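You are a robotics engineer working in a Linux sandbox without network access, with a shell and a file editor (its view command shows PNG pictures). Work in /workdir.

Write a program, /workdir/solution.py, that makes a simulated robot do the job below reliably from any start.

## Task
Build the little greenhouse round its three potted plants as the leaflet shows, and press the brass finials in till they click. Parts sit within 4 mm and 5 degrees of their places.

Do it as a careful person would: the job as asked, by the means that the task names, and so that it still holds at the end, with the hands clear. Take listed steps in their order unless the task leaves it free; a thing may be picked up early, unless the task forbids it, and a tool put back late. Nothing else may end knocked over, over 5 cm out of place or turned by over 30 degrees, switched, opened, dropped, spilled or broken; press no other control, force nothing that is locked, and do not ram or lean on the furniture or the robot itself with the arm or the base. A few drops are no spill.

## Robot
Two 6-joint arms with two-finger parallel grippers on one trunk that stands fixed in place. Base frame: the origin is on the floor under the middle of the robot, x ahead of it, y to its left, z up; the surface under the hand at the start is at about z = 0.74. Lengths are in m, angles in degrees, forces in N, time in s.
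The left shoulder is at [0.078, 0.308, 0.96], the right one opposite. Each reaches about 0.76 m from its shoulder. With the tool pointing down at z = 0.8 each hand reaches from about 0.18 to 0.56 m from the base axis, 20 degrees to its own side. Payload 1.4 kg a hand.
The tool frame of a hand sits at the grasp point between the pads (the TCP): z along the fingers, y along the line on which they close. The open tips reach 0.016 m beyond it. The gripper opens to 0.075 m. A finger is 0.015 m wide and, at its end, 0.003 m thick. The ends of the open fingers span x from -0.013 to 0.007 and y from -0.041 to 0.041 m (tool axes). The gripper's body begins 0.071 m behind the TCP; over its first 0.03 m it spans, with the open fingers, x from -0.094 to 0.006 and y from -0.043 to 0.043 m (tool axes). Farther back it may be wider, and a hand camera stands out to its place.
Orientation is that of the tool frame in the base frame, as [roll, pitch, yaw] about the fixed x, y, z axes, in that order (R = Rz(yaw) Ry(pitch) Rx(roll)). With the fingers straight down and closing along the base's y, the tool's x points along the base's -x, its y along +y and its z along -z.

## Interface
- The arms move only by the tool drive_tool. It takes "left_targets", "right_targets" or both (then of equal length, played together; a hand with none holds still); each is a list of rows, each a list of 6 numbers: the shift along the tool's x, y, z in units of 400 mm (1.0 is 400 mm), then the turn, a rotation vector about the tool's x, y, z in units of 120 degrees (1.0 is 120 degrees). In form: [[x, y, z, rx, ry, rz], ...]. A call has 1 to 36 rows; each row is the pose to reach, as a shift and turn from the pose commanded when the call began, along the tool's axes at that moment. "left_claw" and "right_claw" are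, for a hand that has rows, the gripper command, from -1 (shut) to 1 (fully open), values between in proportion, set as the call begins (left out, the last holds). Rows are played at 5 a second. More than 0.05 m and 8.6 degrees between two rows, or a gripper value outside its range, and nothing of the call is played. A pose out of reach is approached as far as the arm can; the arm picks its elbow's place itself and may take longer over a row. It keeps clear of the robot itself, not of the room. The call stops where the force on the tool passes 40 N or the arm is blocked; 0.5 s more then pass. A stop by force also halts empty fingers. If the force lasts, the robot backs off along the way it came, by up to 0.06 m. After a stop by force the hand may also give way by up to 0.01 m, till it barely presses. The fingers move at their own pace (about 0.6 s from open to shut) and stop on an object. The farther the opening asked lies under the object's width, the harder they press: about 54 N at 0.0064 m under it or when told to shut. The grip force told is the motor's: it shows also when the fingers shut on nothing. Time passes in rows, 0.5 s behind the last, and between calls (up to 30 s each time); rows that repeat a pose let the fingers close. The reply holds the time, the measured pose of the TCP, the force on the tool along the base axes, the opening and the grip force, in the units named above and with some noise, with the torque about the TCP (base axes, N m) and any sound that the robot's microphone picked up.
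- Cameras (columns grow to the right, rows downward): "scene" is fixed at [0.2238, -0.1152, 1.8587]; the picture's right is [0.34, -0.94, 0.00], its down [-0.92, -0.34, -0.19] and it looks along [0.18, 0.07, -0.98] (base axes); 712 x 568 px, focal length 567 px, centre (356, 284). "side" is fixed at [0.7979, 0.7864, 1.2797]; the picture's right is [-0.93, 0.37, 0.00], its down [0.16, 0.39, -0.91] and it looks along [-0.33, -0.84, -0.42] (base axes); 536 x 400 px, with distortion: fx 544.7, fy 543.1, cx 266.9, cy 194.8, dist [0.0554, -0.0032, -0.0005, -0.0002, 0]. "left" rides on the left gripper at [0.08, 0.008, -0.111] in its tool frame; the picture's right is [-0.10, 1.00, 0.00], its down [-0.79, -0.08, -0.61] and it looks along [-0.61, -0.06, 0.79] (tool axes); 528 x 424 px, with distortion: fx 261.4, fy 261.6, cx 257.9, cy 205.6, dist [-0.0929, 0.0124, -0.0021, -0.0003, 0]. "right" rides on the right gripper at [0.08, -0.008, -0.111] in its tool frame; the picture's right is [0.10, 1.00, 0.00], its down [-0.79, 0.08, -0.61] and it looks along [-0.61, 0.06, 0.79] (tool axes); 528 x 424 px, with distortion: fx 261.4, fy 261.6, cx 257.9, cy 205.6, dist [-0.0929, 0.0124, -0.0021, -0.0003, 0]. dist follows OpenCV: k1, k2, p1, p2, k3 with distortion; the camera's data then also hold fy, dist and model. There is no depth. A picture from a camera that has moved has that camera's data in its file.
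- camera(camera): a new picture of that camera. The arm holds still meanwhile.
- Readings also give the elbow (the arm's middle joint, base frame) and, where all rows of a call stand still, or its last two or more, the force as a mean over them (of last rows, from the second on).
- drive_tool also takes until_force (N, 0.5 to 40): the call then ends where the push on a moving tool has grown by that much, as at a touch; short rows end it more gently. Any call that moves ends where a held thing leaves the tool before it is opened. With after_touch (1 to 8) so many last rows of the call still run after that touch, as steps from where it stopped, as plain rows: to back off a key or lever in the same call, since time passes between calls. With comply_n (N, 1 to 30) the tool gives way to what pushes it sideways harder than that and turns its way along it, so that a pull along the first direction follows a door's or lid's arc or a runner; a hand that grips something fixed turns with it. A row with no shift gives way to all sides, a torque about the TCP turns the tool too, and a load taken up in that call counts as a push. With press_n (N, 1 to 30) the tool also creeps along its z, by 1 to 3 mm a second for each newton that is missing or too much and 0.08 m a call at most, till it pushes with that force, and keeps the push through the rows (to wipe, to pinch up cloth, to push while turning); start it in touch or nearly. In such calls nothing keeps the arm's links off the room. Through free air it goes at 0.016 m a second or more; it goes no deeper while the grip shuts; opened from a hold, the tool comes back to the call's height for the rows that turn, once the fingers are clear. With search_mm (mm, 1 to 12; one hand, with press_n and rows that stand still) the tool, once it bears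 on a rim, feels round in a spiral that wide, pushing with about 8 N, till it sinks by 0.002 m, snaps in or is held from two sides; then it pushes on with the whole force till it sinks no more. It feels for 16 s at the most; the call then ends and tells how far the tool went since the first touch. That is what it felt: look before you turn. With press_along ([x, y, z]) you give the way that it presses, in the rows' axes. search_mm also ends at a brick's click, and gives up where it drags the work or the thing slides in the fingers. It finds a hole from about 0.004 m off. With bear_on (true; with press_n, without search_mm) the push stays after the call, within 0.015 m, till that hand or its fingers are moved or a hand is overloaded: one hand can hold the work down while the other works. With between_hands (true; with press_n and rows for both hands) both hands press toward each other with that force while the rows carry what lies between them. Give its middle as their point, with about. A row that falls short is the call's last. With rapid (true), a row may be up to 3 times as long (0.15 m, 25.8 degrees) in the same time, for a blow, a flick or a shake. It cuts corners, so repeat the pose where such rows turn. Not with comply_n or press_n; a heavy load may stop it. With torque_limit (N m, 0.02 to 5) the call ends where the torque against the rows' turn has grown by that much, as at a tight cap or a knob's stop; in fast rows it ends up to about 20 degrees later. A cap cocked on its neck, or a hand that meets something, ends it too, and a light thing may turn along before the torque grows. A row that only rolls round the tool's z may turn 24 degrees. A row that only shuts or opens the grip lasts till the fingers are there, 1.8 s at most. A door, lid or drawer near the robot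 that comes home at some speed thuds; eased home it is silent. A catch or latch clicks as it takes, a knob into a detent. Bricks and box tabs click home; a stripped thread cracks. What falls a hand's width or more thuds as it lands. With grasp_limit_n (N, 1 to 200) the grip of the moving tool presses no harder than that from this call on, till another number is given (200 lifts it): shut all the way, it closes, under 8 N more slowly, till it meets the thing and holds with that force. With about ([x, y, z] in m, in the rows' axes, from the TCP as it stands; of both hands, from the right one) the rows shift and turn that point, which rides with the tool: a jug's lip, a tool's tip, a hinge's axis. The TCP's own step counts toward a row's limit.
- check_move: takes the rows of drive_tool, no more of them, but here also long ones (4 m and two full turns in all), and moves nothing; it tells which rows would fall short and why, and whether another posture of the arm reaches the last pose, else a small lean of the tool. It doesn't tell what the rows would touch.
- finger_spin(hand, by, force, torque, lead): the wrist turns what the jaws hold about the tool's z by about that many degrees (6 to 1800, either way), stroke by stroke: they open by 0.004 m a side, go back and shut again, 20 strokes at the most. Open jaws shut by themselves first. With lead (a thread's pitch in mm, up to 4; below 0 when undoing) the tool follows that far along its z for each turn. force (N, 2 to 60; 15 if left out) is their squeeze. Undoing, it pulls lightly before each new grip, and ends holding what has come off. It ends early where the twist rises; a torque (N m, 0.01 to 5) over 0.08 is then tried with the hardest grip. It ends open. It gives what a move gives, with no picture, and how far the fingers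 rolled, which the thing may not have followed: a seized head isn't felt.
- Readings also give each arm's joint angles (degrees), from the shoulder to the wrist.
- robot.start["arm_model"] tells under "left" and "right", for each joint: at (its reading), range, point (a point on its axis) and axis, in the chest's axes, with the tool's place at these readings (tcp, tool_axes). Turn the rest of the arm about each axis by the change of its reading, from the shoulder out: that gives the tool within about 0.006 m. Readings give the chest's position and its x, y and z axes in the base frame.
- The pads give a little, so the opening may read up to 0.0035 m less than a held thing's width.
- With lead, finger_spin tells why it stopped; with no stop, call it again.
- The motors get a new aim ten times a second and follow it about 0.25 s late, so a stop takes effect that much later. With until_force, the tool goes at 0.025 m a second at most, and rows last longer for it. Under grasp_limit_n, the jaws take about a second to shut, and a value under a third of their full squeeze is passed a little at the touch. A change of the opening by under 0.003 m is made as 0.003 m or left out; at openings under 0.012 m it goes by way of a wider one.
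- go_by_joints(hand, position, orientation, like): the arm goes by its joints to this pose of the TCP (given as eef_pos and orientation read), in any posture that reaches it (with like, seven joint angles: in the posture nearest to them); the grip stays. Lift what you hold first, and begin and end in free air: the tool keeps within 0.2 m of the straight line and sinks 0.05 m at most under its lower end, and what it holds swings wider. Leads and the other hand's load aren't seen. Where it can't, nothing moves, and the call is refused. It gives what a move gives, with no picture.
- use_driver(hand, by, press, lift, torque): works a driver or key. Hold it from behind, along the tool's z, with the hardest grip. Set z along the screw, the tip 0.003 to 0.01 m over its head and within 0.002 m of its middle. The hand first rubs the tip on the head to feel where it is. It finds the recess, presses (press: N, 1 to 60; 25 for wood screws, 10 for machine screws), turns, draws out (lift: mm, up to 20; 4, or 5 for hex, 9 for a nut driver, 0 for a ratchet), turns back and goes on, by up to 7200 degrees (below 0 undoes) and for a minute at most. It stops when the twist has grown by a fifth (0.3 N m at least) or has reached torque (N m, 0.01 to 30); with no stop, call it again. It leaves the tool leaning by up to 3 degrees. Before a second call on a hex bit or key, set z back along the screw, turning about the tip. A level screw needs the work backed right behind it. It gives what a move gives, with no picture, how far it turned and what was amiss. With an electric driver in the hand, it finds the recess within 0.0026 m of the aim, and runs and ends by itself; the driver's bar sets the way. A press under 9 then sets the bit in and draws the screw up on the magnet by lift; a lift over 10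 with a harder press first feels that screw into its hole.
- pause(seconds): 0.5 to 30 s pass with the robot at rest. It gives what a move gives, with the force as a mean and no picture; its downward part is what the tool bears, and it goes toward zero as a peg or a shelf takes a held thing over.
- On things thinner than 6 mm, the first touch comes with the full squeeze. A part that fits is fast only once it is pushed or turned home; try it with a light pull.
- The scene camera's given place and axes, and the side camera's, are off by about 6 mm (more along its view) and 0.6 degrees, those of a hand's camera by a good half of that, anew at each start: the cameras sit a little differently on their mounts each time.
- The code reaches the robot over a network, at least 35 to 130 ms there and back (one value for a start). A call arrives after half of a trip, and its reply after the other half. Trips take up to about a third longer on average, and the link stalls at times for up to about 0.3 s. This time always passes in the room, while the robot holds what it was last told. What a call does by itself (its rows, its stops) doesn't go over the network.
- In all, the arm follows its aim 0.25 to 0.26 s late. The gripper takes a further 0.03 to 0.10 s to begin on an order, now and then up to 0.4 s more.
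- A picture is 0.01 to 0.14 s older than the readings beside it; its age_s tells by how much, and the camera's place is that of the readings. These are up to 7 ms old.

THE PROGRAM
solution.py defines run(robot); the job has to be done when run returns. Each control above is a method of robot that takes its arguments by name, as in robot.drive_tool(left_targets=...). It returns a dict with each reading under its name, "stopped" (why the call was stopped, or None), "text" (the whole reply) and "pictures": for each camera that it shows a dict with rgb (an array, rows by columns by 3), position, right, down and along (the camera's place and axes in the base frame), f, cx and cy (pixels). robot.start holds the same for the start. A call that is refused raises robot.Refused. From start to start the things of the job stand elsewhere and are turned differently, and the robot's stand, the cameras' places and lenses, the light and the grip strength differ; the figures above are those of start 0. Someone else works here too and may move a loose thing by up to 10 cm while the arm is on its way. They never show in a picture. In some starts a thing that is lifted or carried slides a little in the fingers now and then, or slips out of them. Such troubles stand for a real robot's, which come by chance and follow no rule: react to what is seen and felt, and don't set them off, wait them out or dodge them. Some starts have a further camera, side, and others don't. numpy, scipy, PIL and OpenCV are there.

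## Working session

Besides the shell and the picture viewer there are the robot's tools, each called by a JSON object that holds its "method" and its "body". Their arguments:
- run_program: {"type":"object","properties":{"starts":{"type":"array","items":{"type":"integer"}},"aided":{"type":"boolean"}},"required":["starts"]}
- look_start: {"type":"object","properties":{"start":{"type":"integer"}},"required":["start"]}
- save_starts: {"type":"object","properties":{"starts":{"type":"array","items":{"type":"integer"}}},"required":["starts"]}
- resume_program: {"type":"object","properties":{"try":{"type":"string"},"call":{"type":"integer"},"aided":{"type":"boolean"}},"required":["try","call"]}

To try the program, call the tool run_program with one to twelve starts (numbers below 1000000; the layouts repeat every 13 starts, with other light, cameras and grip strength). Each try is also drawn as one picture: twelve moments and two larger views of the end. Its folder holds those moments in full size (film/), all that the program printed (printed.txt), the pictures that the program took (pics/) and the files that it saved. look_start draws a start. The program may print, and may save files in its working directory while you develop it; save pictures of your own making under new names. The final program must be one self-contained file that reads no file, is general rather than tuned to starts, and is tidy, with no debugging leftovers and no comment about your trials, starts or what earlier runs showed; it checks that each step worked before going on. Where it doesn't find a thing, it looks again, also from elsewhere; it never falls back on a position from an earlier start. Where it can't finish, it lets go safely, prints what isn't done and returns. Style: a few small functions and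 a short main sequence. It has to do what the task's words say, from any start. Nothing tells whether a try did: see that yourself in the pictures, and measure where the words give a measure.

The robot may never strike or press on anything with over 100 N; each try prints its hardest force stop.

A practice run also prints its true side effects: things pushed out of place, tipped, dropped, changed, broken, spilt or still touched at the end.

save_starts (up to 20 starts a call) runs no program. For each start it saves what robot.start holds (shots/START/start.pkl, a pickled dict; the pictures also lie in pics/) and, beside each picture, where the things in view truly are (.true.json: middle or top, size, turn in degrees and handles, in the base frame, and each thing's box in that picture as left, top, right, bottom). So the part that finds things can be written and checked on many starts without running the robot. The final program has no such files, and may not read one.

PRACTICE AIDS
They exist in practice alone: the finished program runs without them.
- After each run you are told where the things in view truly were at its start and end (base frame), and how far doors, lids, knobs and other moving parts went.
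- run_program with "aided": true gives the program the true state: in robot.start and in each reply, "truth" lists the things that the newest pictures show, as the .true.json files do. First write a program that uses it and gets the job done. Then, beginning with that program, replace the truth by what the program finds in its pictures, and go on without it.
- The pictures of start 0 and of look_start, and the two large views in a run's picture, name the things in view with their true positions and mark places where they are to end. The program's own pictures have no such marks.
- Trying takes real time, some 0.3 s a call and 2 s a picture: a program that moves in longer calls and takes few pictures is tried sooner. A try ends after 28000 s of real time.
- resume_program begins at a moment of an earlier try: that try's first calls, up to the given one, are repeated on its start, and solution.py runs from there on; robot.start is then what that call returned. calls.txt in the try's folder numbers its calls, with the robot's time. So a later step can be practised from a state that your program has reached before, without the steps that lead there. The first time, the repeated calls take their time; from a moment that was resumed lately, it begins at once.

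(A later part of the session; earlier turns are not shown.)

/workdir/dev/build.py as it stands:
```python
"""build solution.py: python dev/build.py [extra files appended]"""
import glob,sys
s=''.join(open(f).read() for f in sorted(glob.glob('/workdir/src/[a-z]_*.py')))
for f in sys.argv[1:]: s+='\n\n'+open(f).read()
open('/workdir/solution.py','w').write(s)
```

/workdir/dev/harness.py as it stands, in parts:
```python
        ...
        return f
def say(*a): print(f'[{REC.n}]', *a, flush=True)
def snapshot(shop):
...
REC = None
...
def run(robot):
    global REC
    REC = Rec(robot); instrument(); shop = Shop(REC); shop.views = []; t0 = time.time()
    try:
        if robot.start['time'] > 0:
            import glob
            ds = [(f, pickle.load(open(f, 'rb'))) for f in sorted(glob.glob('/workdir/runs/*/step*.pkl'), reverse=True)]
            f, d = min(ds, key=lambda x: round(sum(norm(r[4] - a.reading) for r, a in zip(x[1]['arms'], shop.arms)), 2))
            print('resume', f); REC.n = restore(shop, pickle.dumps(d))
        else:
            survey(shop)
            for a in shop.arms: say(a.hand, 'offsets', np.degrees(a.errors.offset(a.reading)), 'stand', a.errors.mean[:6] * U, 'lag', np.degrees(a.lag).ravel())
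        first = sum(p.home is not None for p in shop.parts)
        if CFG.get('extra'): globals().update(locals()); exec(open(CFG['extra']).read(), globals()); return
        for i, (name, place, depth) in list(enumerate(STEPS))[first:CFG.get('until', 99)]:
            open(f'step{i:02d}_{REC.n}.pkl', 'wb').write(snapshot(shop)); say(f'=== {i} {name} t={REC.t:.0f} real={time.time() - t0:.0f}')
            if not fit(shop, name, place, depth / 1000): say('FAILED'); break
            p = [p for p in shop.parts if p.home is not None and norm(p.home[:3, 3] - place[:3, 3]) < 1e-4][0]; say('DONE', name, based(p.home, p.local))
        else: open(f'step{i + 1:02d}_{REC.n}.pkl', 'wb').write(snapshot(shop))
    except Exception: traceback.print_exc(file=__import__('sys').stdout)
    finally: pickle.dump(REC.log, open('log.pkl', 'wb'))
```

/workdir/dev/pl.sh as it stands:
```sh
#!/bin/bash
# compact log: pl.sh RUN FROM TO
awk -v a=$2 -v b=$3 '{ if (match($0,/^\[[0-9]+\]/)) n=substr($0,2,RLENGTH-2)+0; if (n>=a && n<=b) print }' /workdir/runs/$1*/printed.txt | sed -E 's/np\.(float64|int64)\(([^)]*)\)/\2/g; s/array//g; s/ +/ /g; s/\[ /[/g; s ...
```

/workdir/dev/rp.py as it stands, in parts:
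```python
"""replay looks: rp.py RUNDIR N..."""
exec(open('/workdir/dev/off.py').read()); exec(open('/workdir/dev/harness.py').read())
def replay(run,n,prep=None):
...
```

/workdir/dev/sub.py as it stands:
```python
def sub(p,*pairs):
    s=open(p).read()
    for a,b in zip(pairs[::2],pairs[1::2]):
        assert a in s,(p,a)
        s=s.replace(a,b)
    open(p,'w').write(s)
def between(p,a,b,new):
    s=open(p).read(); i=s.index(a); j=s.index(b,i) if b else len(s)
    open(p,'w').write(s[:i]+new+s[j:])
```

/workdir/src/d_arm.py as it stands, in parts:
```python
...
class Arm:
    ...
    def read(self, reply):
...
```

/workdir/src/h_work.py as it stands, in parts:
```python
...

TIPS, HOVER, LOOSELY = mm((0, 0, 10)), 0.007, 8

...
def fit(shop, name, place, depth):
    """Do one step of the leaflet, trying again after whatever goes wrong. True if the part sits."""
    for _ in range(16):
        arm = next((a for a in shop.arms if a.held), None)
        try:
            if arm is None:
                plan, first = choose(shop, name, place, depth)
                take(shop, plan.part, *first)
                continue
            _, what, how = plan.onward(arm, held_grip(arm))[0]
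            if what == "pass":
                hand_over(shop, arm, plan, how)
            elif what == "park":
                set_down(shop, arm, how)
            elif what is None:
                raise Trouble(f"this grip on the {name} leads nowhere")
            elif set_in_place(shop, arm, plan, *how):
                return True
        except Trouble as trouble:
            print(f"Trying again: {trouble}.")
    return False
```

{"method": "resume_program", "body": {"try": "018_start1", "call": 356}}

```text
start 1: the program ran to its end; ended at 638 s after 38 calls; force stops 0; side effects: gh wide0 is still touched; picture: runs/019_start1/film.png
truly, at the start (base frame, m): small aloe pot middle [0.343, -0.107, 0.778], turned -30.0 degrees; small moss pot middle [0.261, 0.081, 0.778], turned -154.0 degrees; small houseleek pot middle [0.302, -0.008, 0.778], turned 85.0 degrees; corner post middle [0.56, 0.35, 0.816], turned -90.0 degrees; corner post middle [0.5, 0.35, 0.816], turned -90.0 degrees; corner post middle [0.44, 0.35, 0.816], turned -90.0 degrees; corner post middle [0.38, 0.35, 0.816], turned -90.0 degrees; wide pane middle [0.57, 0.21, 0.798], turned -90.0 degrees; narrow pane middle [0.466, 0.21, 0.798], turned -90.0 degrees; wide pane middle [0.518, 0.21, 0.798], turned -90.0 degrees; narrow pane middle [0.414, 0.21, 0.798], turned -90.0 degrees; eaves frame middle [0.525, -0.27, 0.755], turned -90.0 degrees; ridge bar middle [0.347, -0.375, 0.758], turned 0.0 degrees; gable middle [0.355, 0.21, 0.776], turned -90.0 degrees; roof pane middle [0.395, -0.24, 0.758], turned -90.0 degrees; gable middle [0.295, 0.21, 0.776], turned -90.0 degrees
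truly, at the end (base frame, m): small aloe pot middle [0.461, 0.034, 0.799], turned -44.0 degrees; small moss pot middle [0.463, -0.017, 0.799], turned -31.0 degrees; small houseleek pot middle [0.462, -0.062, 0.799], turned 98.0 degrees; corner post middle [0.416, 0.064, 0.82], turned 179.0 degrees; corner post middle [0.508, 0.063, 0.82], turned -2.0 degrees; corner post middle [0.415, -0.096, 0.82], turned 89.0 degrees; corner post middle [0.507, -0.097, 0.82], turned 177.0 degrees; wide pane middle [0.41, -0.021, 0.964], turned -91.0 degrees; narrow pane middle [0.466, 0.21, 0.798], turned -90.0 degrees; wide pane middle [0.507, -0.017, 0.819], turned -90.0 degrees; narrow pane middle [0.414, 0.21, 0.798], turned -90.0 degrees; eaves frame middle [0.525, -0.27, 0.755], turned -90.0 degrees; ridge bar middle [0.347, -0.375, 0.758], turned 0.0 degrees; gable middle [0.355, 0.21, 0.776], turned -90.0 degrees; roof pane middle [0.395, -0.24, 0.758], turned -90.0 degrees; gable middle [0.295, 0.21, 0.776], turned -90.0 degrees
resume /workdir/runs/018_start1/step08_356.pkl
[356] take ('wide', 'left', 'at', array([109.9, 225. ,   0.1]), 'tilt', np.float64(30.0), 'skew', np.int64(-4), array([ 0. ,  4. , 94.9]))
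[358]   look l [ 0.9  4.7  1.1 -0.1 -0.1  0.6] wide 0.67 [-0.2  0.  -0.1  0.   0.3 -0. ] sd [0.4 0.6 0.5 0.5 0.3 0.3]
[360]   look l [ 0.  -1.1  0.6 -0.  -0.1 -0.1] wide 0.77 [ 0.   0.1  0.1 -0.  -0.1 -0. ] sd [0.4 0.6 0.5 0.5 0.3 0.3]
[362]   look l [ 0.2  0.4  0.5 -0.  -0.1  0.1] wide 0.74 [ 0.1  0.2  0.1 -0.1 -0.1 -0. ] sd [0.4 0.6 0.6 0.5 0.3 0.3]
[364]   settle True 1 [-0.4  0.5  0.9] [ 0.1 -0.2 -0.1] n 0.7 bend 37
[372]   look l [ 1.   1.2 -1.4  0.2  0.1  0.2] r [-0.9  1.1  0.9  0.  -0.1  0.2] wide 0.70 [ 0.2 -1.4  0.4 -0.1 -0.2  0.1] sd [0.2 0.6 0.5 0.2 0.2 0.2]
[374]   look l [-0.1 -0.1  0.1  0.  -0.   0. ] r [ 0.   0.1 -0.   0.   0.  -0. ] wide 0.70 [-0.   0.   0.1 -0.   0.  -0. ] sd [0.2 0.4 0.4 0.2 0.2 0.2]
[376] grip 12 0.0027 14.2
[378]   look l [-0.2 -0.1 -0.3  0.   0.1 -0. ] r [-0.2 -0.1 -0.4 -0.1  0.   0. ] wide 0.70 [-0.  -0.1 -0.1  0.  -0.  -0. ] sd [0.2 0.5 0.4 0.2 0.2 0.2]
[380] grip 8 0.0028 6.6
[382]   look l [-0.2 -0.2  0.1 -0.  -0.  -0. ] r [-0.  -0.1 -0.2 -0.   0.  -0. ] wide 0.69 [ 0.   0.1 -0.2  0.  -0.  -0. ] sd [0.2 0.5 0.4 0.2 0.2 0.2]
[384] grip 5 0.0028 6.5
[386]   look l [-0.1 -0.2  0.1 -0.  -0.  -0. ] r [-0.2  0.1 -0.3 -0.   0.1  0. ] wide 0.67 [-0.   0.  -0.1  0.  -0.  -0. ] sd [0.2 0.4 0.4 0.2 0.2 0.2]
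[388] grip 3 0.0028 6.4
[390]   look l [-0.1 -0.1  0.  -0.  -0.  -0. ] r [ 0.1  0.1  0.1 -0.  -0.   0. ] wide 0.66 [-0. -0.  0.  0. -0. -0.] sd [0.2 0.4 0.4 0.2 0.2 0.2]
[392] grip 2 0.0029 5.5
[394]   look l [-0.2 -0.2  0.1 -0.   0.  -0. ] r [-0.1  0.  -0.3 -0.   0.   0. ] wide 0.65 [-0.  -0.1  0.  -0.1  0.   0. ] sd [0.2 0.4 0.4 0.2 0.2 0.2]
```

```bash
cd /workdir && sed -i 's/0.007, 8$/0.007, 4/' src/h_work.py && grep -n "^TIPS" src/h_work.py && sed -i 's/for _ in range(16):/for _ in range(8):/' src/h_work.py && python - <<'E'
exec(open('/workdir/dev/sub.py').read())
sub('dev/harness.py',"def say(*a): print(f'[{REC.n}]', *a, flush=True)","""LOG = open('log.txt', 'w') if __name__ not in ('__main__', 'x') else None
def say(*a):
    import re
    s = re.sub(r'np\\.(float64|int64)\\(([^)]*)\\)', r'\\2', ' '.join([f'[{REC.n}]'] + [str(x) for x in a])).replace('array', '')
    if LOG: print(s, file=LOG, flush=True)
    if not s.split('] ', 1)[1].startswith(('  ', 'take', 'set_in', 'DONE', '===')): _print(s[:150], flush=True)
_print = print
def print(*a, **k):
    if REC and not k: say(*a)
    else: _print(*a, **k)""",
"    finally: pickle","    finally: say('END', sum(p.home is not None for p in shop.parts), f't={REC.t:.0f} real={time.time() - t0:.0f}'); pickle")
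sub('dev/pl.sh','printed.txt','log.txt')
E
echo '{}' > dev/cfg.json; python dev/build.py dev/harness.py
```

```text
5:TIPS, HOVER, LOOSELY = mm((0, 0, 10)), 0.007, 4
```

{"method": "resume_program", "body": {"try": "018_start1", "call": 356}}

```text
start 1: the program ran to its end; ended at 1731 s after 677 calls; force stops 0; side effects: none; picture: runs/020_start1/film.png
truly, at the start (base frame, m): small aloe pot middle [0.343, -0.107, 0.778], turned -30.0 degrees; small moss pot middle [0.261, 0.081, 0.778], turned -154.0 degrees; small houseleek pot middle [0.302, -0.008, 0.778], turned 85.0 degrees; corner post middle [0.56, 0.35, 0.816], turned -90.0 degrees; corner post middle [0.5, 0.35, 0.816], turned -90.0 degrees; corner post middle [0.44, 0.35, 0.816], turned -90.0 degrees; corner post middle [0.38, 0.35, 0.816], turned -90.0 degrees; wide pane middle [0.57, 0.21, 0.798], turned -90.0 degrees; narrow pane middle [0.466, 0.21, 0.798], turned -90.0 degrees; wide pane middle [0.518, 0.21, 0.798], turned -90.0 degrees; narrow pane middle [0.414, 0.21, 0.798], turned -90.0 degrees; eaves frame middle [0.525, -0.27, 0.755], turned -90.0 degrees; ridge bar middle [0.347, -0.375, 0.758], turned 0.0 degrees; gable middle [0.355, 0.21, 0.776], turned -90.0 degrees; roof pane middle [0.395, -0.24, 0.758], turned -90.0 degrees; gable middle [0.295, 0.21, 0.776], turned -90.0 degrees
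truly, at the end (base frame, m): small aloe pot middle [0.462, 0.034, 0.799], turned -45.0 degrees; small moss pot middle [0.464, -0.017, 0.799], turned -32.0 degrees; small houseleek pot middle [0.463, -0.062, 0.799], turned 98.0 degrees; corner post middle [0.417, 0.065, 0.82], turned 179.0 degrees; corner post middle [0.509, 0.064, 0.82], turned -1.0 degrees; corner post middle [0.415, -0.095, 0.82], turned 89.0 degrees; corner post middle [0.507, -0.096, 0.82], turned 179.0 degrees; wide pane middle [0.416, -0.014, 0.819], turned -91.0 degrees; narrow pane middle [0.462, -0.095, 0.819], turned -1.0 degrees; wide pane middle [0.508, -0.016, 0.819], turned -91.0 degrees; narrow pane middle [0.464, 0.065, 0.819], turned -1.0 degrees; eaves frame middle [0.463, -0.015, 0.876], turned -91.0 degrees; ridge bar middle [0.463, -0.015, 0.921], turned 89.0 degrees; gable middle [0.464, 0.051, 0.899], turned -1.0 degrees; roof pane middle [0.502, -0.016, 0.916], turned -91.0 degrees; gable middle [0.462, -0.081, 0.899], turned 179.0 degrees
[0] resume /workdir/runs/018_start1/step08_356.pkl
[742] set_down ('left', ([285.5, -13.1, 754.9]))
[1033] END 19 t=1730 real=1240
```

```bash
cd /workdir && bash dev/pl.sh 020 356 1040 | cut -c1-150
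```

```text
[356] === 8 wide t=0 real=0
[356] take ('wide', 'left', 'at', ([109.9, 225. , 0.1]), 'tilt', 30.0, 'skew', -4, ([0 , 4. , 94.9]))
[358] look l [1. 4.8 1.] wide 0.66 [-0.2 0 -0.1 0 0.3 0]
[360] look l [0.3 -1.1 1.3] wide 0.76 [0 0.1 0.1 0 0 0]
[362] look l [0 0.5 0] wide 0.71 [-0.1 0 0 0 0.1 -0.1]
[366] settle True 3 [-0.3 0.5 1.6] [0.1 -0.8 -1.3] n 0.9 bend 37
[369] set_in_place ('left', 'opening', 2.2, 'tilt', 30.0, 'drop', 0.0)
[374] look l [1.1 1.1 -1.3] r [-1.4 1.2 -1.8] wide 0.75 [0.2 -1.8 -2.3 -0.4 -0.1 0.2]
[376] settle True 2 [0.4 -0.4 0.5] [-0.5 -0.4 -0.2] n 0.9 bend 43
[378] look l [-0.1 0.1 -0.6] r [-0.4 0 -0.3] wide 0.76 [0 0.1 0 0 -0.1 0]
[379] dip 11.0 [0.5 -0.4 -12.3] F [-1.5 1.8 -1.3]
[385] settle True 6 [0.5 -0.1 0.2] [-0.7 -0.5 0] n 0.7 bend 47
[387] look l [0.3 0.5 0.1] r [-0.4 0.2 -0.2] wide 0.77 [0.1 0.1 0 -0.1 0 0]
[388] dip 12.1 [0.3 -0.1 -11.3] F [-0.6 0.6 0.4]
[393] sink True 4 [[-0.2, 0.2, 2.6], [-0.2, 0.2, 2.5]] F [0.1 0.5 1.4]
[396] look l [0.3 0.5 -0.4] r [-0.1 0.2 0.1] wide 0.77 [0 0.1 -0.2 -0.1 -0.1 -0.1]
[403] sink True 7 [[-0.4, 0.4, -0.6], [-0.4, 0.4, -0.6]] F [4.6 -2.1 0.3]
[406] look l [0.4 0.5 -0.4] r [-0.2 0.1 -0.4] wide 0.73 [-0.2 0 0.1 -0.2 0.1 0]
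[411] look l [-0.3 -0.5 0.3] r [0 0 -0.1] wide 0.66 [0.6 0.2 -0.3 -0.1 -0.1 0.1]
[411] DONE wide [0.7 0.2 0.3 -0.1 -0.1 0.1]
[411] === 9 narrow t=633 real=88
[411] take ('narrow', 'left', 'at', ([6.1, 225.3, 0.1]), 'tilt', 52.0, 'skew', 0, ([0 , -5.7, 92.9]))
[413] look l [0.2 1.1 -0.8] narrow 0.71 [0.1 0.1 0 0 -0.1 0.3]
[415] look l [0.7 0.8 0.1] narrow 0.74 [0 0 0 0 -0.1 0]
[417] look l [0.1 -0.1 0.3] narrow 0.79 [0 0 0 0 0 0.1]
[418] settle True 0 [-0.5 0.2 -0.2] [0 -0.3 -0.1] n 0.4 bend 78
[420] set_in_place ('left', 'opening', 2.0, 'tilt', 53.0, 'drop', 0.0)
[425] look l [-1. -1.1 -1.4] r [0.6 -0.8 0.6] narrow 0.77 [0 -1.1 -0.6 -0.3 0 0]
[428] settle True 3 [0.1 -0.1 0.4] [-0.5 -0.9 -0.3] n 0.9 bend 38
[430] look l [-0.5 -0.4 -1.2] r [-0.1 -0.1 0.1] narrow 0.79 [0 0.3 0 0 0 0]
[440] settle True 10 [0.1 -0.3 -0.4] [-0.5 -0.7 0] n 0.7 bend 39
[441] dip 12.5 [-0.7 1. -12.6] F [-1.4 1.5 0.7]
[444] settle True 3 [0 0.2 0.3] [-0.5 -0.7 -0.4] n 0.8 bend 42
[446] look l [-0.1 -0.2 -0.8] r [0 0.2 0] narrow 0.77 [0 -0.1 -0.1 0 0 0]
[447] dip 11.0 [0.3 0 -9.6] F [-0.9 -0.2 0.5]
[452] sink True 4 [[0.1, -1.0, 0.7], [0.1, -0.8, 0.7]] F [1.2 -4.2 -0.7]
[455] look l [-0.5 -0.3 -0.8] r [0.2 -0.1 0.3] narrow 0.77 [-0.1 -0.5 0.1 -0.3 0 0]
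[460] sink True 5 [[-0.5, -0.1, 0.6], [-0.5, 0.0, 0.6]] F [-0.9 0.4 1.8]
[463] look l [0.1 0 -0.6] r [-0.1 0.2 0] narrow 0.84 [0 0.7 0.2 0.5 0.1 0]
[468] look l [-0.2 0.1 -0.2] r [0 0 0.1] narrow 0.85 [0.1 0.1 -0.6 -0.2 -0.3 0]
[468] DONE narrow [-0.2 -0.1 -0.1 0.3 0.1 0.1]
[468] === 10 narrow t=712 real=161
[468] take ('narrow', 'left', 'at', ([-45.8, 225.3, 0.1]), 'tilt', 22.0, 'skew', 0, ([0 , 3.1, 95.4]))
[470] look l [0 0.9 0.8] narrow 0.72 [-0.1 -0.1 0 0 -0.1 0.1]
[472] look l [0.7 0.7 -0.2] narrow 0.78 [0 0 0 0 0 0.2]
[474] look l [0 0 0] narrow 0.79 [0 0 0 0 0 0.1]
[476] look l [0 0.4 0.1] narrow 0.79 [0 0 0 0 0 0.1]
[478] look l [0 0.1 -0.1] narrow 0.78 [0 0 0 0 0 0]
[479] settle True 0 [-0.5 -0.7 1.] [0.1 -0.1 0.1] n 0.9 bend 92
[481] set_in_place ('left', 'opening', 2.0, 'tilt', 23.0, 'drop', 0.0)
[485] look l [-1. -1. 0.2] r [0.3 -0.5 0.2] narrow 0.84 [0 -0.3 -0.6 -0.2 0 0.1]
[489] settle True 4 [-0.2 0.3 -0.5] [-0.7 -0.3 0.3] n 0.6 bend 42
[491] look l [0 -0.7 -0.2] r [-0.3 0 0] narrow 0.77 [-0.1 0.1 -0.1 0 0 0]
[499] settle True 8 [0 -0.3 -0.4] [-0.6 -0.4 0.1] n 0.6 bend 42
[500] dip 12.7 [0.8 -0.4 -11.7] F [-2.8 1.4 -0.3]
[504] settle True 4 [-0.1 0.3 -0.6] [-0.3 -0.4 -0.2] n 0.4 bend 47
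[506] look l [-0.5 -0.3 0.2] r [-0.2 0 -0.1] narrow 0.82 [0 0 0.1 0 0 0]
[507] dip 13.2 [0.3 -0.2 -13.7] F [-2.6 2.4 -1.5]
[513] sink True 5 [[-1.1, 0.5, 0.9], [-1.1, 0.5, 1.2]] F [3.6 -2.5 1.4]
[516] look l [-0.7 -0.5 -0.4] r [0 0 0.1] narrow 0.77 [0 0.2 0.3 0 -0.1 0]
[525] sink True 9 [[-1.0, 1.2, -0.0], [-1.0, 1.1, 0.3]] F [1.7 -0.5 2.7]
[528] look l [-0.2 0.2 -0.1] r [-0.2 0.2 0] narrow 0.64 [0 0.2 0 0 0 0]
[533] look l [0 0 0.2] r [-0.1 0 0.1] narrow 0.70 [1.3 -1.9 -1.5 0.1 0.1 -1.]
[533] DONE narrow [1.8 1.4 -1.1 -0.1 0.2 -1.]
[533] === 11 eaves t=798 real=253
[533] take ('eaves', 'right', 'at', ([65. , -255.4, 0.2]), 'tilt', 7.0, 'skew', 0, ([-46. , -1.4, 17.9]))
[535] look r [1. -2.1 1.1] eaves 1.00 [-0.1 0.1 0.4 0 0 -0.1]
[537] look r [-0.1 1.6 0.1] eaves 0.99 [0.1 -0.2 -0.1 0.1 0 0]
[539] look r [0.1 0.5 -0.1] eaves 1.00 [0 -0.1 0.1 0 0 0]
[540] settle True 0 [0.6 0.8 0.5] [0 -0.1 0.1] n 0.7 bend 79
[542] set_in_place ('right', 'opening', 23.2, 'tilt', 7.0, 'drop', 0.0)
[547] look r [-0.2 -1.1 -0.4] l [-1. -1.2 0.4] eaves 0.94 [0.1 0.1 -0.3 -0.1 0.1 0.1]
[552] settle True 5 [0.2 0.1 -1.3] [0.3 -0.9 0.2] n 0.8 bend 42
[554] look r [-0.4 0.9 -0.1] l [-0.2 -0.1 0] eaves 0.94 [0 0 0.1 0.5 -0.2 0]
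[556] settle True 2 [0.2 -0.7 -2.1] [-0.1 -0.6 0.1] n 1.0 bend 42
[557] dip 15.7 [-1.5 -1.5 -15.3] F [-3. -1.6 -0.8]
[559] sink True 2 [[0.1, 0.2, -0.8], [-0.0, 0.3, -0.9]] F [4.4 2.9 1.]
[562] look r [0.8 -0.8 0.3] l [0.1 0.1 -0.1] eaves 0.95 [0 0 0.1 0.3 -0.1 0]
[567] look r [-0.4 0.3 0.3] l [0 -0.1 0.1] eaves 0.97 [0.2 -0.6 -0.1 0 0 -0.4]
[567] DONE eaves [0.3 -0.7 0.3 0 0.2 -0.4]
[567] === 12 gable t=856 real=301
[567] take ('gable', 'right', 'at', ([-165.3, 224.9, 0.2]), 'tilt', 23.0, 'skew', 0, ([0 , -2.7, 38.5]))
[570] look r [0.1 -1.4 -2.7] gable 0.80 [0.1 -0.1 0 0.1 0 0]
[572] look r [1. -0.9 -0.5] gable 0.66 [0 -0.1 0 0 0 0]
[574] look r [0 -0.2 -0.3] gable 0.66 [0 0 0 0 0 0]
[576] look r [0.2 -0.5 -0.7] gable 0.65 [0 0 0 0 0 0]
[578] look r [-0.2 -0.4 -1.1] gable 0.64 [0 0 0 0 0 0]
[581] settle True 2 [-0.4 -0.1 -0.4] [0.1 0.1 0.2] n 0.3 bend 34
[583] set_in_place ('right', 'opening', 5.5, 'tilt', 22.0, 'drop', 0.0)
[587] look r [-1.1 1.6 1.4] l [0.8 0.6 -0.8] gable 0.60 [0.1 0.1 -0.6 -0.2 -0.4 -0.1]
[594] settle True 7 [0.1 0 -0.6] [0.1 -0.8 0.4] n 0.7 bend 64
[596] look r [-0.3 0.3 -0.4] l [0.2 0.3 -0.1] gable 0.51 [0 0 0 0 0 0]
[606] settle True 10 [0 0 -0.7] [0.3 -0.7 0.8] n 0.9 bend 64
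[607] dip 12.8 [-1.1 -0.8 -13.] F [-1.4 -1.2 0.4]
[608] sink True 1 [[0.3, -0.3, -0.9], [0.3, -0.3, -0.9]] F [4.4 2.6 1.1]
[611] look r [-0.2 0.2 -0.3] l [-0.2 -0.2 0] gable 0.46 [0.2 0.3 0.1 0.4 -0.2 0.5]
[616] look r [-0.4 0.1 -0.1] l [0.2 0.1 0] gable 0.43 [0.1 -0.2 -0.1 0.1 -0.1 0.7]
[616] DONE gable [0.3 -0.5 0.1 -0.1 0 0.6]
[616] === 13 gable t=925 real=361
[616] take ('gable', 'left', 'at', ([-105.3, 225.1, 0.4]), 'tilt', 15.0, 'skew', 0, ([0 , 1.8, 38.8]))
[618] look l [0.2 0.5 0.5] gable 0.65 [0.1 0.1 0 0.1 -0.2 0]
[620] look l [0.2 0.6 0.1] gable 0.71 [0.1 0.1 0 0 -0.1 0]
[622] look l [0.3 0.1 0.5] gable 0.68 [0.1 0.1 0 0 0 0]
[623] settle True 0 [-0.3 0.7 0.1] [0 0.2 0] n 0.7 bend 111
[625] set_in_place ('left', 'opening', 5.5, 'tilt', 15.0, 'drop', 0.0)
[630] look l [-0.8 -1.5 0.4] r [-0.4 0 0.2] gable 0.59 [0.2 -0.7 -0.1 0.2 -0.2 0.2]
[633] settle True 3 [0.1 0 -0.2] [-0.4 -0.8 -0.2] n 0.7 bend 39
[635] look l [0.2 0.4 -0.4] r [0 -0.1 -0.1] gable 0.46 [-0.2 0 0.1 -0.1 0.2 -0.1]
[636] dip 11.9 [-0.6 0.5 -9.7] F [-4.4 2.7 -0.9]
[637] dip 4.6 [0 0 -0.1] F [-2.3 0.8 -0.9]
[638] dip 6.5 [-0.2 0.2 -3.6] F [-2.4 1.7 -0.6]
[639] sink True 1 [[-1.2, -1.0, -0.2], [-1.2, -1.1, -0.3]] F [5. -2.9 0.5]
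[642] look l [-0.2 -0.5 0.3] r [0 -0.2 -0.1] gable 0.42 [0.1 -0.1 -0.1 -0.3 -0.1 -0.1]
[647] look l [-0.5 -0.4 0.3] r [0 0.1 0.3] gable 0.40 [0.2 -0.3 -0.1 0 -0.1 -0.1]
[647] DONE gable [1.4 -0.1 0.3 0.1 0.2 -0.3]
[647] === 14 ridge t=980 real=415
[647] take ('ridge', 'right', 'at', ([-112.9, -360.5, 0.9]), 'tilt', 22.0, 'skew', 0, ([0 , 3.4, 19.3]))
[649] look r [1.3 2. 0.5] ridge 0.99 [0 0.2 0.2 0.3 -0.3 0.1]
[651] look r [0.6 0.6 0] ridge 0.99 [0 0.3 0.1 0 -0.3 0]
[653] look r [0.2 0.2 0] ridge 0.99 [0 0.1 0 0.1 -0.1 0]
[655] settle True 1 [-0.6 0.4 -0.7] [0.1 0.4 0.1] n 0.4 bend 128
[657] set_in_place ('right', 'opening', 11.1, 'tilt', 23.0, 'drop', 0.0)
[662] look r [-0.1 -0.1 0.7] l [-0.3 0.2 0.8] ridge 0.88 [-0.1 -0.9 -0.2 -0.3 0 -0.1]
[676] settle False 14 [0.7 -0.3 -0.2] [-0.1 -0.6 -0.4] n 1.8 bend 33
[678] look r [0.8 -0.8 0.5] l [0 0.2 0] ridge 0.84 [0.1 0.1 -0.1 -0.6 -0.1 0]
[679] settle True 1 [0 0.4 -0.6] [-0.7 -0.7 0] n 0.8 bend 33
[680] dip 13.9 [-0.1 -0.2 -10.9] F [-1.6 -0.6 1.]
[683] sink True 3 [[-0.5, 0.2, -0.8], [-0.7, 0.2, -0.4]] F [-3.6 -2.6 -1.3]
[686] look r [-0.4 0.3 0.5] l [-0.3 -0.2 0.2] ridge 0.91 [0 -0.6 -0.1 -0.6 0 -0.1]
[691] look r [-0.1 -0.5 0.1] l [0 0 0.1] ridge 0.94 [-0.4 -0.3 0.2 0.1 0.2 0.3]
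[691] DONE ridge [1.3 0.2 0.4 -0.1 -0.2 -0.3]
[691] === 15 finial t=1047 real=474
[691] take ('finial', 'left', 'at', ([-18.8, 339.7, 6.1]), 'tilt', 0.0, 'skew', 0, ([-12., 0., 19.]))
[693] look l [1.2 -0.9 0.9] finial 0.54 [0 0.1 0.1 -0.2 0 0]
[695] look l [-0.4 0.6 0] finial 0.67 [0 0.1 0 -0.3 0.1 0]
[697] look l [0 -0.4 0] finial 0.61 [0 0.1 0 -0.3 0 0]
[698] settle True 0 [0 0.7 -0.4] [0.2 0.2 0.3] n 0.6 bend 88
[700] set_in_place ('left', 'opening', 11.5, 'tilt', 90.0, 'drop', 0.0)
[705] look l [1.4 -0.2 -0.2] r [0.5 -0.2 0.7] finial 0.56 [0 0.3 -1.1 -0.1 -1.2 0]
[709] settle True 4 [0 0.4 -1.5] [0.4 -0.2 -0.7] n 0.7 bend 77
[711] look l [-0.4 -0.4 -0.2] r [0 0 -0.1] finial 0.60 [-0.1 0.1 -0.1 0.1 0.2 0]
[715] settle True 4 [0 0.2 -0.5] [-0.3 -0.7 -0.4] n 0.7 bend 77
[716] dip 12.6 [-0.1 0.4 -10.3] F [-1.7 1.5 2.]
[719] sink True 3 [[-0.4, -0.4, -1.0]] F [0.5 -1.2 3.3]
[722] look l [0 0 -0.3] r [0.1 0 -0.2] finial 0.55 [-0.1 0 -0.1 0 -0.1 0]
[723] push [0 0 -6.] [0 -0.2 -2.8 0.8 0.4 -0.3] F [0 -1.2 6.] op 11.3
[724] push [0 0 -11.] [0.3 -1.1 -4.1 1. 0.6 -0.7] F [-1.1 -0.8 13.4] op 11.3
[725] push [0 0 -16.] [0.1 -1.2 -2.2 0.6 0.3 -0.6] F [0.9 -1.2 19.2] op 11.3
[726] push [0 0 -21.] [-0.3 -1. -3.3 0.7 0.3 -0.7] F [-0.5 0.9 22.6] op 11.5
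[727] REPLY stopped in row 5 (left hand): the arm was blocked; the commanded pose is now the measured one []
[728] push [0 0 -26.] [0.9 -6.9 2.4 -0.3 0 -2.2] F [-0.8 1.1 2.] op 12.2
[733] look l [1.2 0.7 0.1] r [-0.3 0.3 0.1] finial 0.62 [-0.2 -2. 0.1 0.7 -0.1 0]
[733] DONE finial [1.2 -1.6 0.4 0.7 0.1 0]
[733] === 16 finial t=1119 real=544
[733] take ('finial', 'left', 'at', ([-182.2, 288.3, 6.3]), 'tilt', 7.0, 'skew', 0, ([-11.9, 0 , 17.4]))
[735] look l [1.1 -1. 0.7] finial 0.85 [0.1 0 0.1 0.1 0 0]
[737] look l [-0.6 -0.3 -0.1] finial 0.87 [-0.1 0 -0.1 0.1 0 0]
[739] look l [0 0.3 0.1] finial 0.80 [0 0 0 0 0 0]
[740] settle True 0 [0.4 -0.3 -0.4] [0.1 0 0.1] n 0.7 bend 119
[742] set_down ('left', ([285.5, -13.1, 754.9]))
[744] look l [1.5 0.6 0.3] finial 0.67 [-0.1 -0.1 0.1 -0.2 0.1 0]
[746] sink True 1 [[-1.2, 1.2, -0.7]] F [-0.6 -0.7 4.2]
[749] take ('finial', 'right', 'at', ([-173.7, -2.8, 5.9]), 'tilt', 0.0, 'skew', 0, ([-12., 0., 19.]))
[752] look r [1.4 -1.2 -0.2] finial 0.68 [0 0.8 0.2 -0.6 0 0]
[754] look r [0 -0.3 -0.6] finial 0.71 [0 0.2 -0.1 0.3 -0.1 0]
[756] look r [0.1 -0.2 -0.6] finial 0.76 [0 -0.1 0 -0.1 -0.1 0]
[758] look r [-0.2 -0.3 0] finial 0.80 [-0.1 0.1 0 0.1 -0.1 0]
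[760] look r [0.2 -0.4 -0.4] finial 0.76 [-0.1 0 0 0.1 0 0]
[761] settle True 0 [0.3 1.6 1.4] [-0.1 0.5 -0.2] n 0.8 bend 91
[763] set_in_place ('right', 'opening', 11.5, 'tilt', 90.0, 'drop', 0.0)
[767] look r [0.1 0.3 -2.5] l [0.7 0.4 -0.3] finial 0.61 [-0.9 -0.1 -0.8 -0.1 0.5 0]
[781] settle False 14 [-0.3 2.1 -8.6] [-1.8 3.7 1.2] n 5.7 bend 87
[783] look r [-0.3 -0.1 -2.7] l [0.2 0 -0.1] finial 0.58 [0 -0.1 -0.1 -0.2 -0.3 0]
[797] settle False 14 [-0.3 0.5 -8.3] [-1.5 4.3 0.2] n 3.6 bend 88
[799] look r [-0.2 0 -0.1] l [0.1 -0.1 -0.1] finial 0.62 [0.1 0 0 -0.1 -0.2 0]
[813] settle False 14 [-0.9 0.8 -11.6] [-1.6 4.4 0.7] n 3.9 bend 87
[815] look r [-0.4 0.3 -0.6] l [-0.1 -0.2 -0.1] finial 0.66 [0 0 0 -0.1 -0.1 0]
[829] settle False 14 [-1.4 -0.9 -12.4] [-1.8 4.6 0.1] n 4.1 bend 87
[831] look r [0 0 -1.2] l [0.2 -0.1 0] finial 0.62 [0 0 0 -0.1 -0.1 0]
[832] dip 23.2 [0.6 -0.3 -14.9] F [-1.5 -4.1 2.4]
[833] dip 10.5 [0.3 0.7 -0.1] F [-0.6 -2.9 2.3]
[834] dip 12.7 [0.1 0.3 0] F [-1.9 -3.8 2.3]
[836] sink False 2 [[-3.7, -8.5, -25.3]] F [-2.6 -4. 1.5]
[839] look r [0.5 -0.7 0.7] l [-0.1 -0.1 -0.1] finial 0.56 [-0.3 0 -0.4 -0.1 0.2 0]
[847] settle True 8 [0 0.3 0.3] [0.3 -0.3 0.2] n 0.7 bend 86
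[849] look r [-0.2 0.7 -2.3] l [0 -0.2 0] finial 0.57 [0.1 0 0.1 -0.1 0 0]
[857] settle True 8 [-0.1 0.3 -0.7] [-0.3 -0.5 0.4] n 0.8 bend 86
[858] dip 12.8 [-0.2 -0.3 -12.1] F [-1.3 -0.3 0.2]
[917] sink False 59 [[-2.8, 2.1, -8.3]] F [-2.5 -3.8 2.2]
[920] look r [-0.4 0.2 -1.7] l [0.1 -0.4 -0.4] finial 0.62 [-0.1 0 -0.1 0 0.3 0]
[949] sink True 29 [[-4.4, -3.8, -0.8]] F [-2.3 -3.4 3.2]
[952] look r [-0.1 -1.1 -0.8] l [-0.1 -0.2 0.1] finial 0.49 [-0.2 0 0.3 0 -0.1 0]
[953] push [0 0 -6.] [-0.9 -2.1 -3. -1.1 0.4 0] F [-0.4 0.2 9.] op 11.5
[954] push [0 0 -11.] [-0.4 0.1 -3.1 -0.7 0.3 0.7] F [-1.1 0.7 13.8] op 11.5
[955] push [0 0 -16.] [-0.6 1.2 -4.8 -1.5 0.4 1.5] F [-1.9 0.7 18.2] op 11.5
[956] push [0 0 -21.] [0.1 3.8 -3.3 -1. 0.4 1.7] F [-2.1 2.1 23.5] op 11.6
[957] REPLY stopped in row 5 (right hand): the arm was blocked; the commanded pose is now the measured one []
[958] push [0 0 -26.] [0.3 6.6 7. 0.5 -1.1 3.2] F [-1.2 0 1.1] op 12.3
[963] look rLOST [0.1 -0.1 0.6 0.1 0 0] l [0 -0.1 0] finial 0.52 [1.4 0 0 0 0 0.1]
[963] DONE finial [2.8 0.1 0.2 0 0 0.1]
[963] === 17 roof t=1617 real=1129
[963] take ('roof', 'right', 'at', ([-65.2, -225.5, 0.7]), 'tilt', 52.0, 'skew', 0, ([-5.6, -5.6, 20.1]))
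[965] look r [0.9 -1.8 1.7] roof 0.74 [0.1 0.3 -0.4 0 1.3 0.1]
[967] look r [0.2 0.3 -0.3] roof 0.76 [0 0 -0.2 0.1 0 0.1]
[969] look r [-0.2 0 -0.2] roof 0.76 [0 0.1 -0.1 0 0.1 0]
[971] look r [0.5 -0.1 0.2] roof 0.69 [0 0 0 0 -0.3 0]
[973] look r [-0.5 0.5 -0.2] roof 0.65 [0.1 0 0 0 -0.1 0]
[976] settle True 2 [-0.1 0.6 -0.2] [-0.6 -0.8 -0.9] n 0.7 bend 136
[978] set_in_place ('right', 'opening', 11.3, 'tilt', 36.0, 'drop', 0.0)
[982] look r [-0.7 -0.3 0.3] l [0.8 1.1 0.1] roof 0.54 [-0.4 -0.2 0.1 -0.4 -1. -1.2]
[987] settle True 5 [-0.2 -0.2 -0.8] [0.1 -0.6 -0.1] n 0.5 bend 34
[989] look r [-0.2 0.3 -0.4] l [-0.5 -0.6 -0.1] roof 0.62 [0.2 0 0 0.1 0 -0.1]
[990] dip 12.6 [-0.6 -0.6 -11.] F [-3.9 -1.8 -1.]
[992] sink True 2 [[1.6, -0.2, -0.8], [1.4, -0.2, -0.8]] F [5.8 3. 3.4]
[995] look r [0.4 0 1.3] l [0 0 0.3] roof 0.65 [-0.3 -0.2 0 0.2 -0.4 0]
[1000] look r [-0.5 -0.2 -0.5] l [0 0 0] roof 0.70 [-2.2 -0.3 -0.3 -0.1 -0.6 -0.2]
[1000] DONE roof [-1. -0.3 1.2 -0.3 0.1 -0.4]
[1000] === 18 roof t=1672 real=1182
[1000] take ('roof', 'right', 'at', ([-160.3, -225.2, 0.9]), 'tilt', 15.0, 'skew', 0, ([2.6, 0 , 23.7]))
[1002] look r [2.2 -0.1 0.4] roof 0.88 [0 0 0.1 0 0 0]
[1004] look r [-0.7 0.9 -0.4] roof 0.87 [0 -0.1 0 0 -0.1 0]
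[1006] look r [0.1 0.2 0.1] roof 0.80 [0.1 -0.1 0 0 -0.1 0]
[1008] settle True 1 [-0.7 -0.8 -0.6] [-0.2 0.1 0] n 0.6 bend 101
[1010] set_in_place ('right', 'opening', 11.2, 'tilt', 17.0, 'drop', 0.0)
[1015] look r [-0.6 0.4 0.3] l [0 0.6 0.3] roof 0.67 [0.2 0.1 0 -0.2 0.3 -0.1]
[1019] settle True 4 [0.2 0 -2.] [0.1 -0.7 0.1] n 0.7 bend 47
[1021] look r [-0.6 -0.1 0] l [0 0 0.1] roof 0.68 [0.1 0 0.1 0 -0.2 0]
[1022] dip 14.9 [-0.5 -0.8 -11.9] F [-0.2 -0.9 -0.1]
[1023] dip 5.3 [0 0 -0.5] F [-2.7 -1.8 -0.9]
[1024] dip 6.8 [0 0 -0.1] F [0.4 0.7 1.]
[1025] sink True 1 [[-1.6, 0.2, 2.1], [-0.9, -0.1, 2.1]] F [-0.8 0.9 0.7]
[1025] sink True 0 [[-1.6, 0.1, -0.9], [-0.9, -0.1, -0.9]] F [-0.8 0.9 0.7]
[1028] look r [0 0.3 0.3] l [-0.3 -0.3 0] roof 0.69 [-0.1 0 0 0.1 -0.1 -0.1]
[1033] look r [-0.5 0.4 -0.2] l [-0.1 -0.1 0] roof 0.76 [1.6 0.1 0.2 0.3 -0.9 0.2]
[1033] DONE roof [2.3 0.7 1.3 0 -0.2 0]
[1033] END 19 t=1730 real=1240
```

View /workdir/runs/020_start1/film.png

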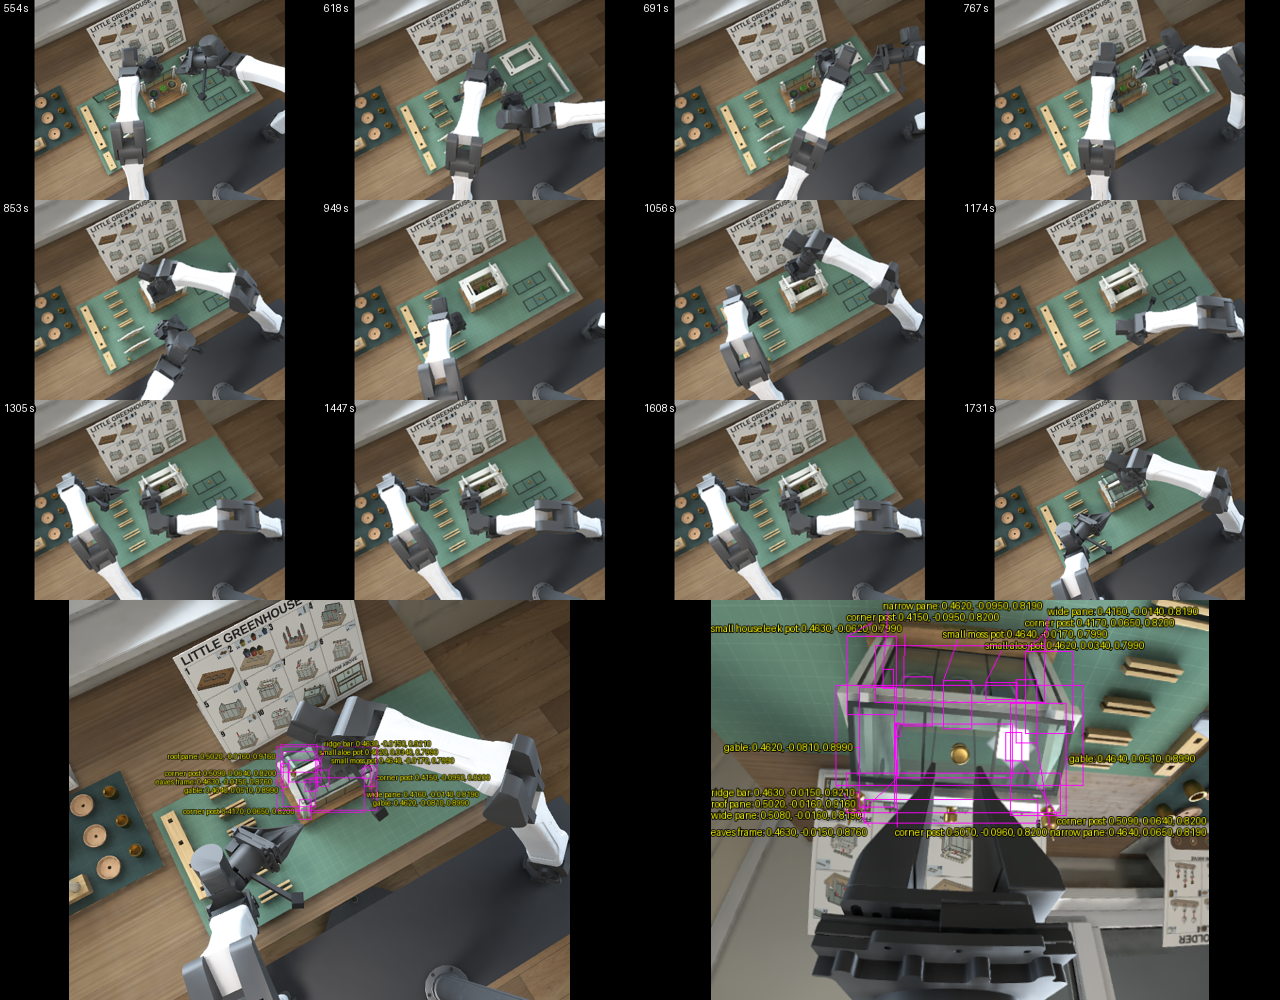

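```bash
cd /workdir && python -c "
import pickle,numpy as np,re
L=pickle.load(open('runs/020_start1/log.pkl','rb'))
keys=set()
for n,name,k,r in L:
    keys|=set(r)
    for l in r['text'].split('\n'):
        if not re.match(r'(time|left_|right_|chest|stops so far|left joints|right joints)',l): print(n,l[:150])
print(keys)
for n,name,k,r in L:
    if 719<=n<=730: print(n,r['time'],r['left_eef_pos'],r['left_orientation'],r['left_force'],r['left_opening'],r['left_joint angles'])
"; python -c "
import cv2,numpy as np
ims=[cv2.imread(f'/workdir/runs/020_start1/look{n:04d}.jpg') for n in (722,733,831)]
ims=[cv2.resize(i,None,fx=.8,fy=.8,interpolation=cv2.INTER_AREA) for i in ims]
cv2.imwrite('/tmp/a.jpg',np.vstack(ims))"
```

```text
724 heard: snap
727 stopped in row 5 (left hand): the arm was blocked; the commanded pose is now the measured one
834 right hand out of reach, approached as far as the arm can: row 1 (row 1: joint 4 at its end (1 is at the shoulder); short by 0.005 m and 2.0 degrees)
957 stopped in row 5 (right hand): the arm was blocked; the commanded pose is now the measured one
{'stopped', 'left_grasp_force', 'chest axes', 'left_elbow', "left joints allow a turn about the tool's z of", 'heard', 'right_torque', 'right_mean force', 'right_opening', 'right hand out of reach, approached as far as the arm can', 'left_eef_pos', 'stops so far', 'left_mean force', 'right_eef_pos', 'stopped in row 5 (left hand)', 'left_opening', 'left_joint angles', 'left_orientation', 'left_torque', 'right_force', 'text', 'chest position', 'time', 'right_joint angles', 'right_elbow', 'right_grasp_force', 'stopped in row 5 (right hand)', 'right_orientation', 'left_force', "right joints allow a turn about the tool's z of"}
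719 1102.4 [0.4516, -0.0953, 0.9455] [-106.7, 87.0, -92.0] [0.5, -1.2, 3.3] 0.0113 [62.0, 46.6, 0.0, 92.0, -44.9, 166.7, 6.5]
720 1103.4 [0.4528, -0.0949, 0.9474] [-102.9, 86.8, -88.2] [0.2, -0.5, 0.4] 0.0113 [61.9, 46.5, 0.0, 92.1, -45.5, 166.6, 6.1]
723 1106.6 [0.4524, -0.0955, 0.9438] [-113.3, 87.7, -99.0] [0.0, -1.2, 6.0] 0.0113 [61.9, 46.8, 0.0, 92.1, -45.1, 166.2, 5.8]
724 1108.2 [0.4518, -0.0977, 0.9399] [-140.0, 88.4, -126.5] [-1.1, -0.8, 13.4] 0.0113 [62.1, 47.1, 0.0, 92.0, -44.3, 165.5, 5.7]
725 1109.8 [0.4522, -0.0984, 0.9375] [-163.8, 88.6, -150.9] [0.9, -1.2, 19.2] 0.0113 [62.1, 47.3, 0.0, 92.1, -44.2, 164.9, 5.4]
726 1111.4 [0.4514, -0.0999, 0.9342] [169.2, 88.4, -178.7] [-0.5, 0.9, 22.6] 0.0115 [62.1, 47.5, 0.0, 92.4, -44.2, 164.2, 5.1]
727 1113.8 [0.4521, -0.1065, 0.9356] [167.8, 88.3, 177.7] [-0.2, 0.5, 3.0] 0.0123 [62.2, 47.2, 0.0, 92.4, -44.1, 162.0, 4.9]
728 1114.6 [0.4523, -0.1069, 0.9382] [-171.8, 88.5, -161.9] [-0.8, 1.1, 2.0] 0.0122 [62.2, 47.1, 0.0, 92.3, -44.5, 162.0, 4.9]
729 1115.6 [0.453, -0.1062, 0.9388] [-166.7, 88.5, -156.7] [-0.5, -0.3, 1.7] 0.0122 [62.1, 47.0, 0.0, 92.3, -44.6, 162.1, 4.9]
730 1116.6 [0.4527, -0.1064, 0.9389] [-165.8, 88.5, -155.8] [0.4, 0.0, 0.2] 0.0232 [62.1, 47.0, 0.0, 92.3, -44.6, 162.1, 4.9]
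```

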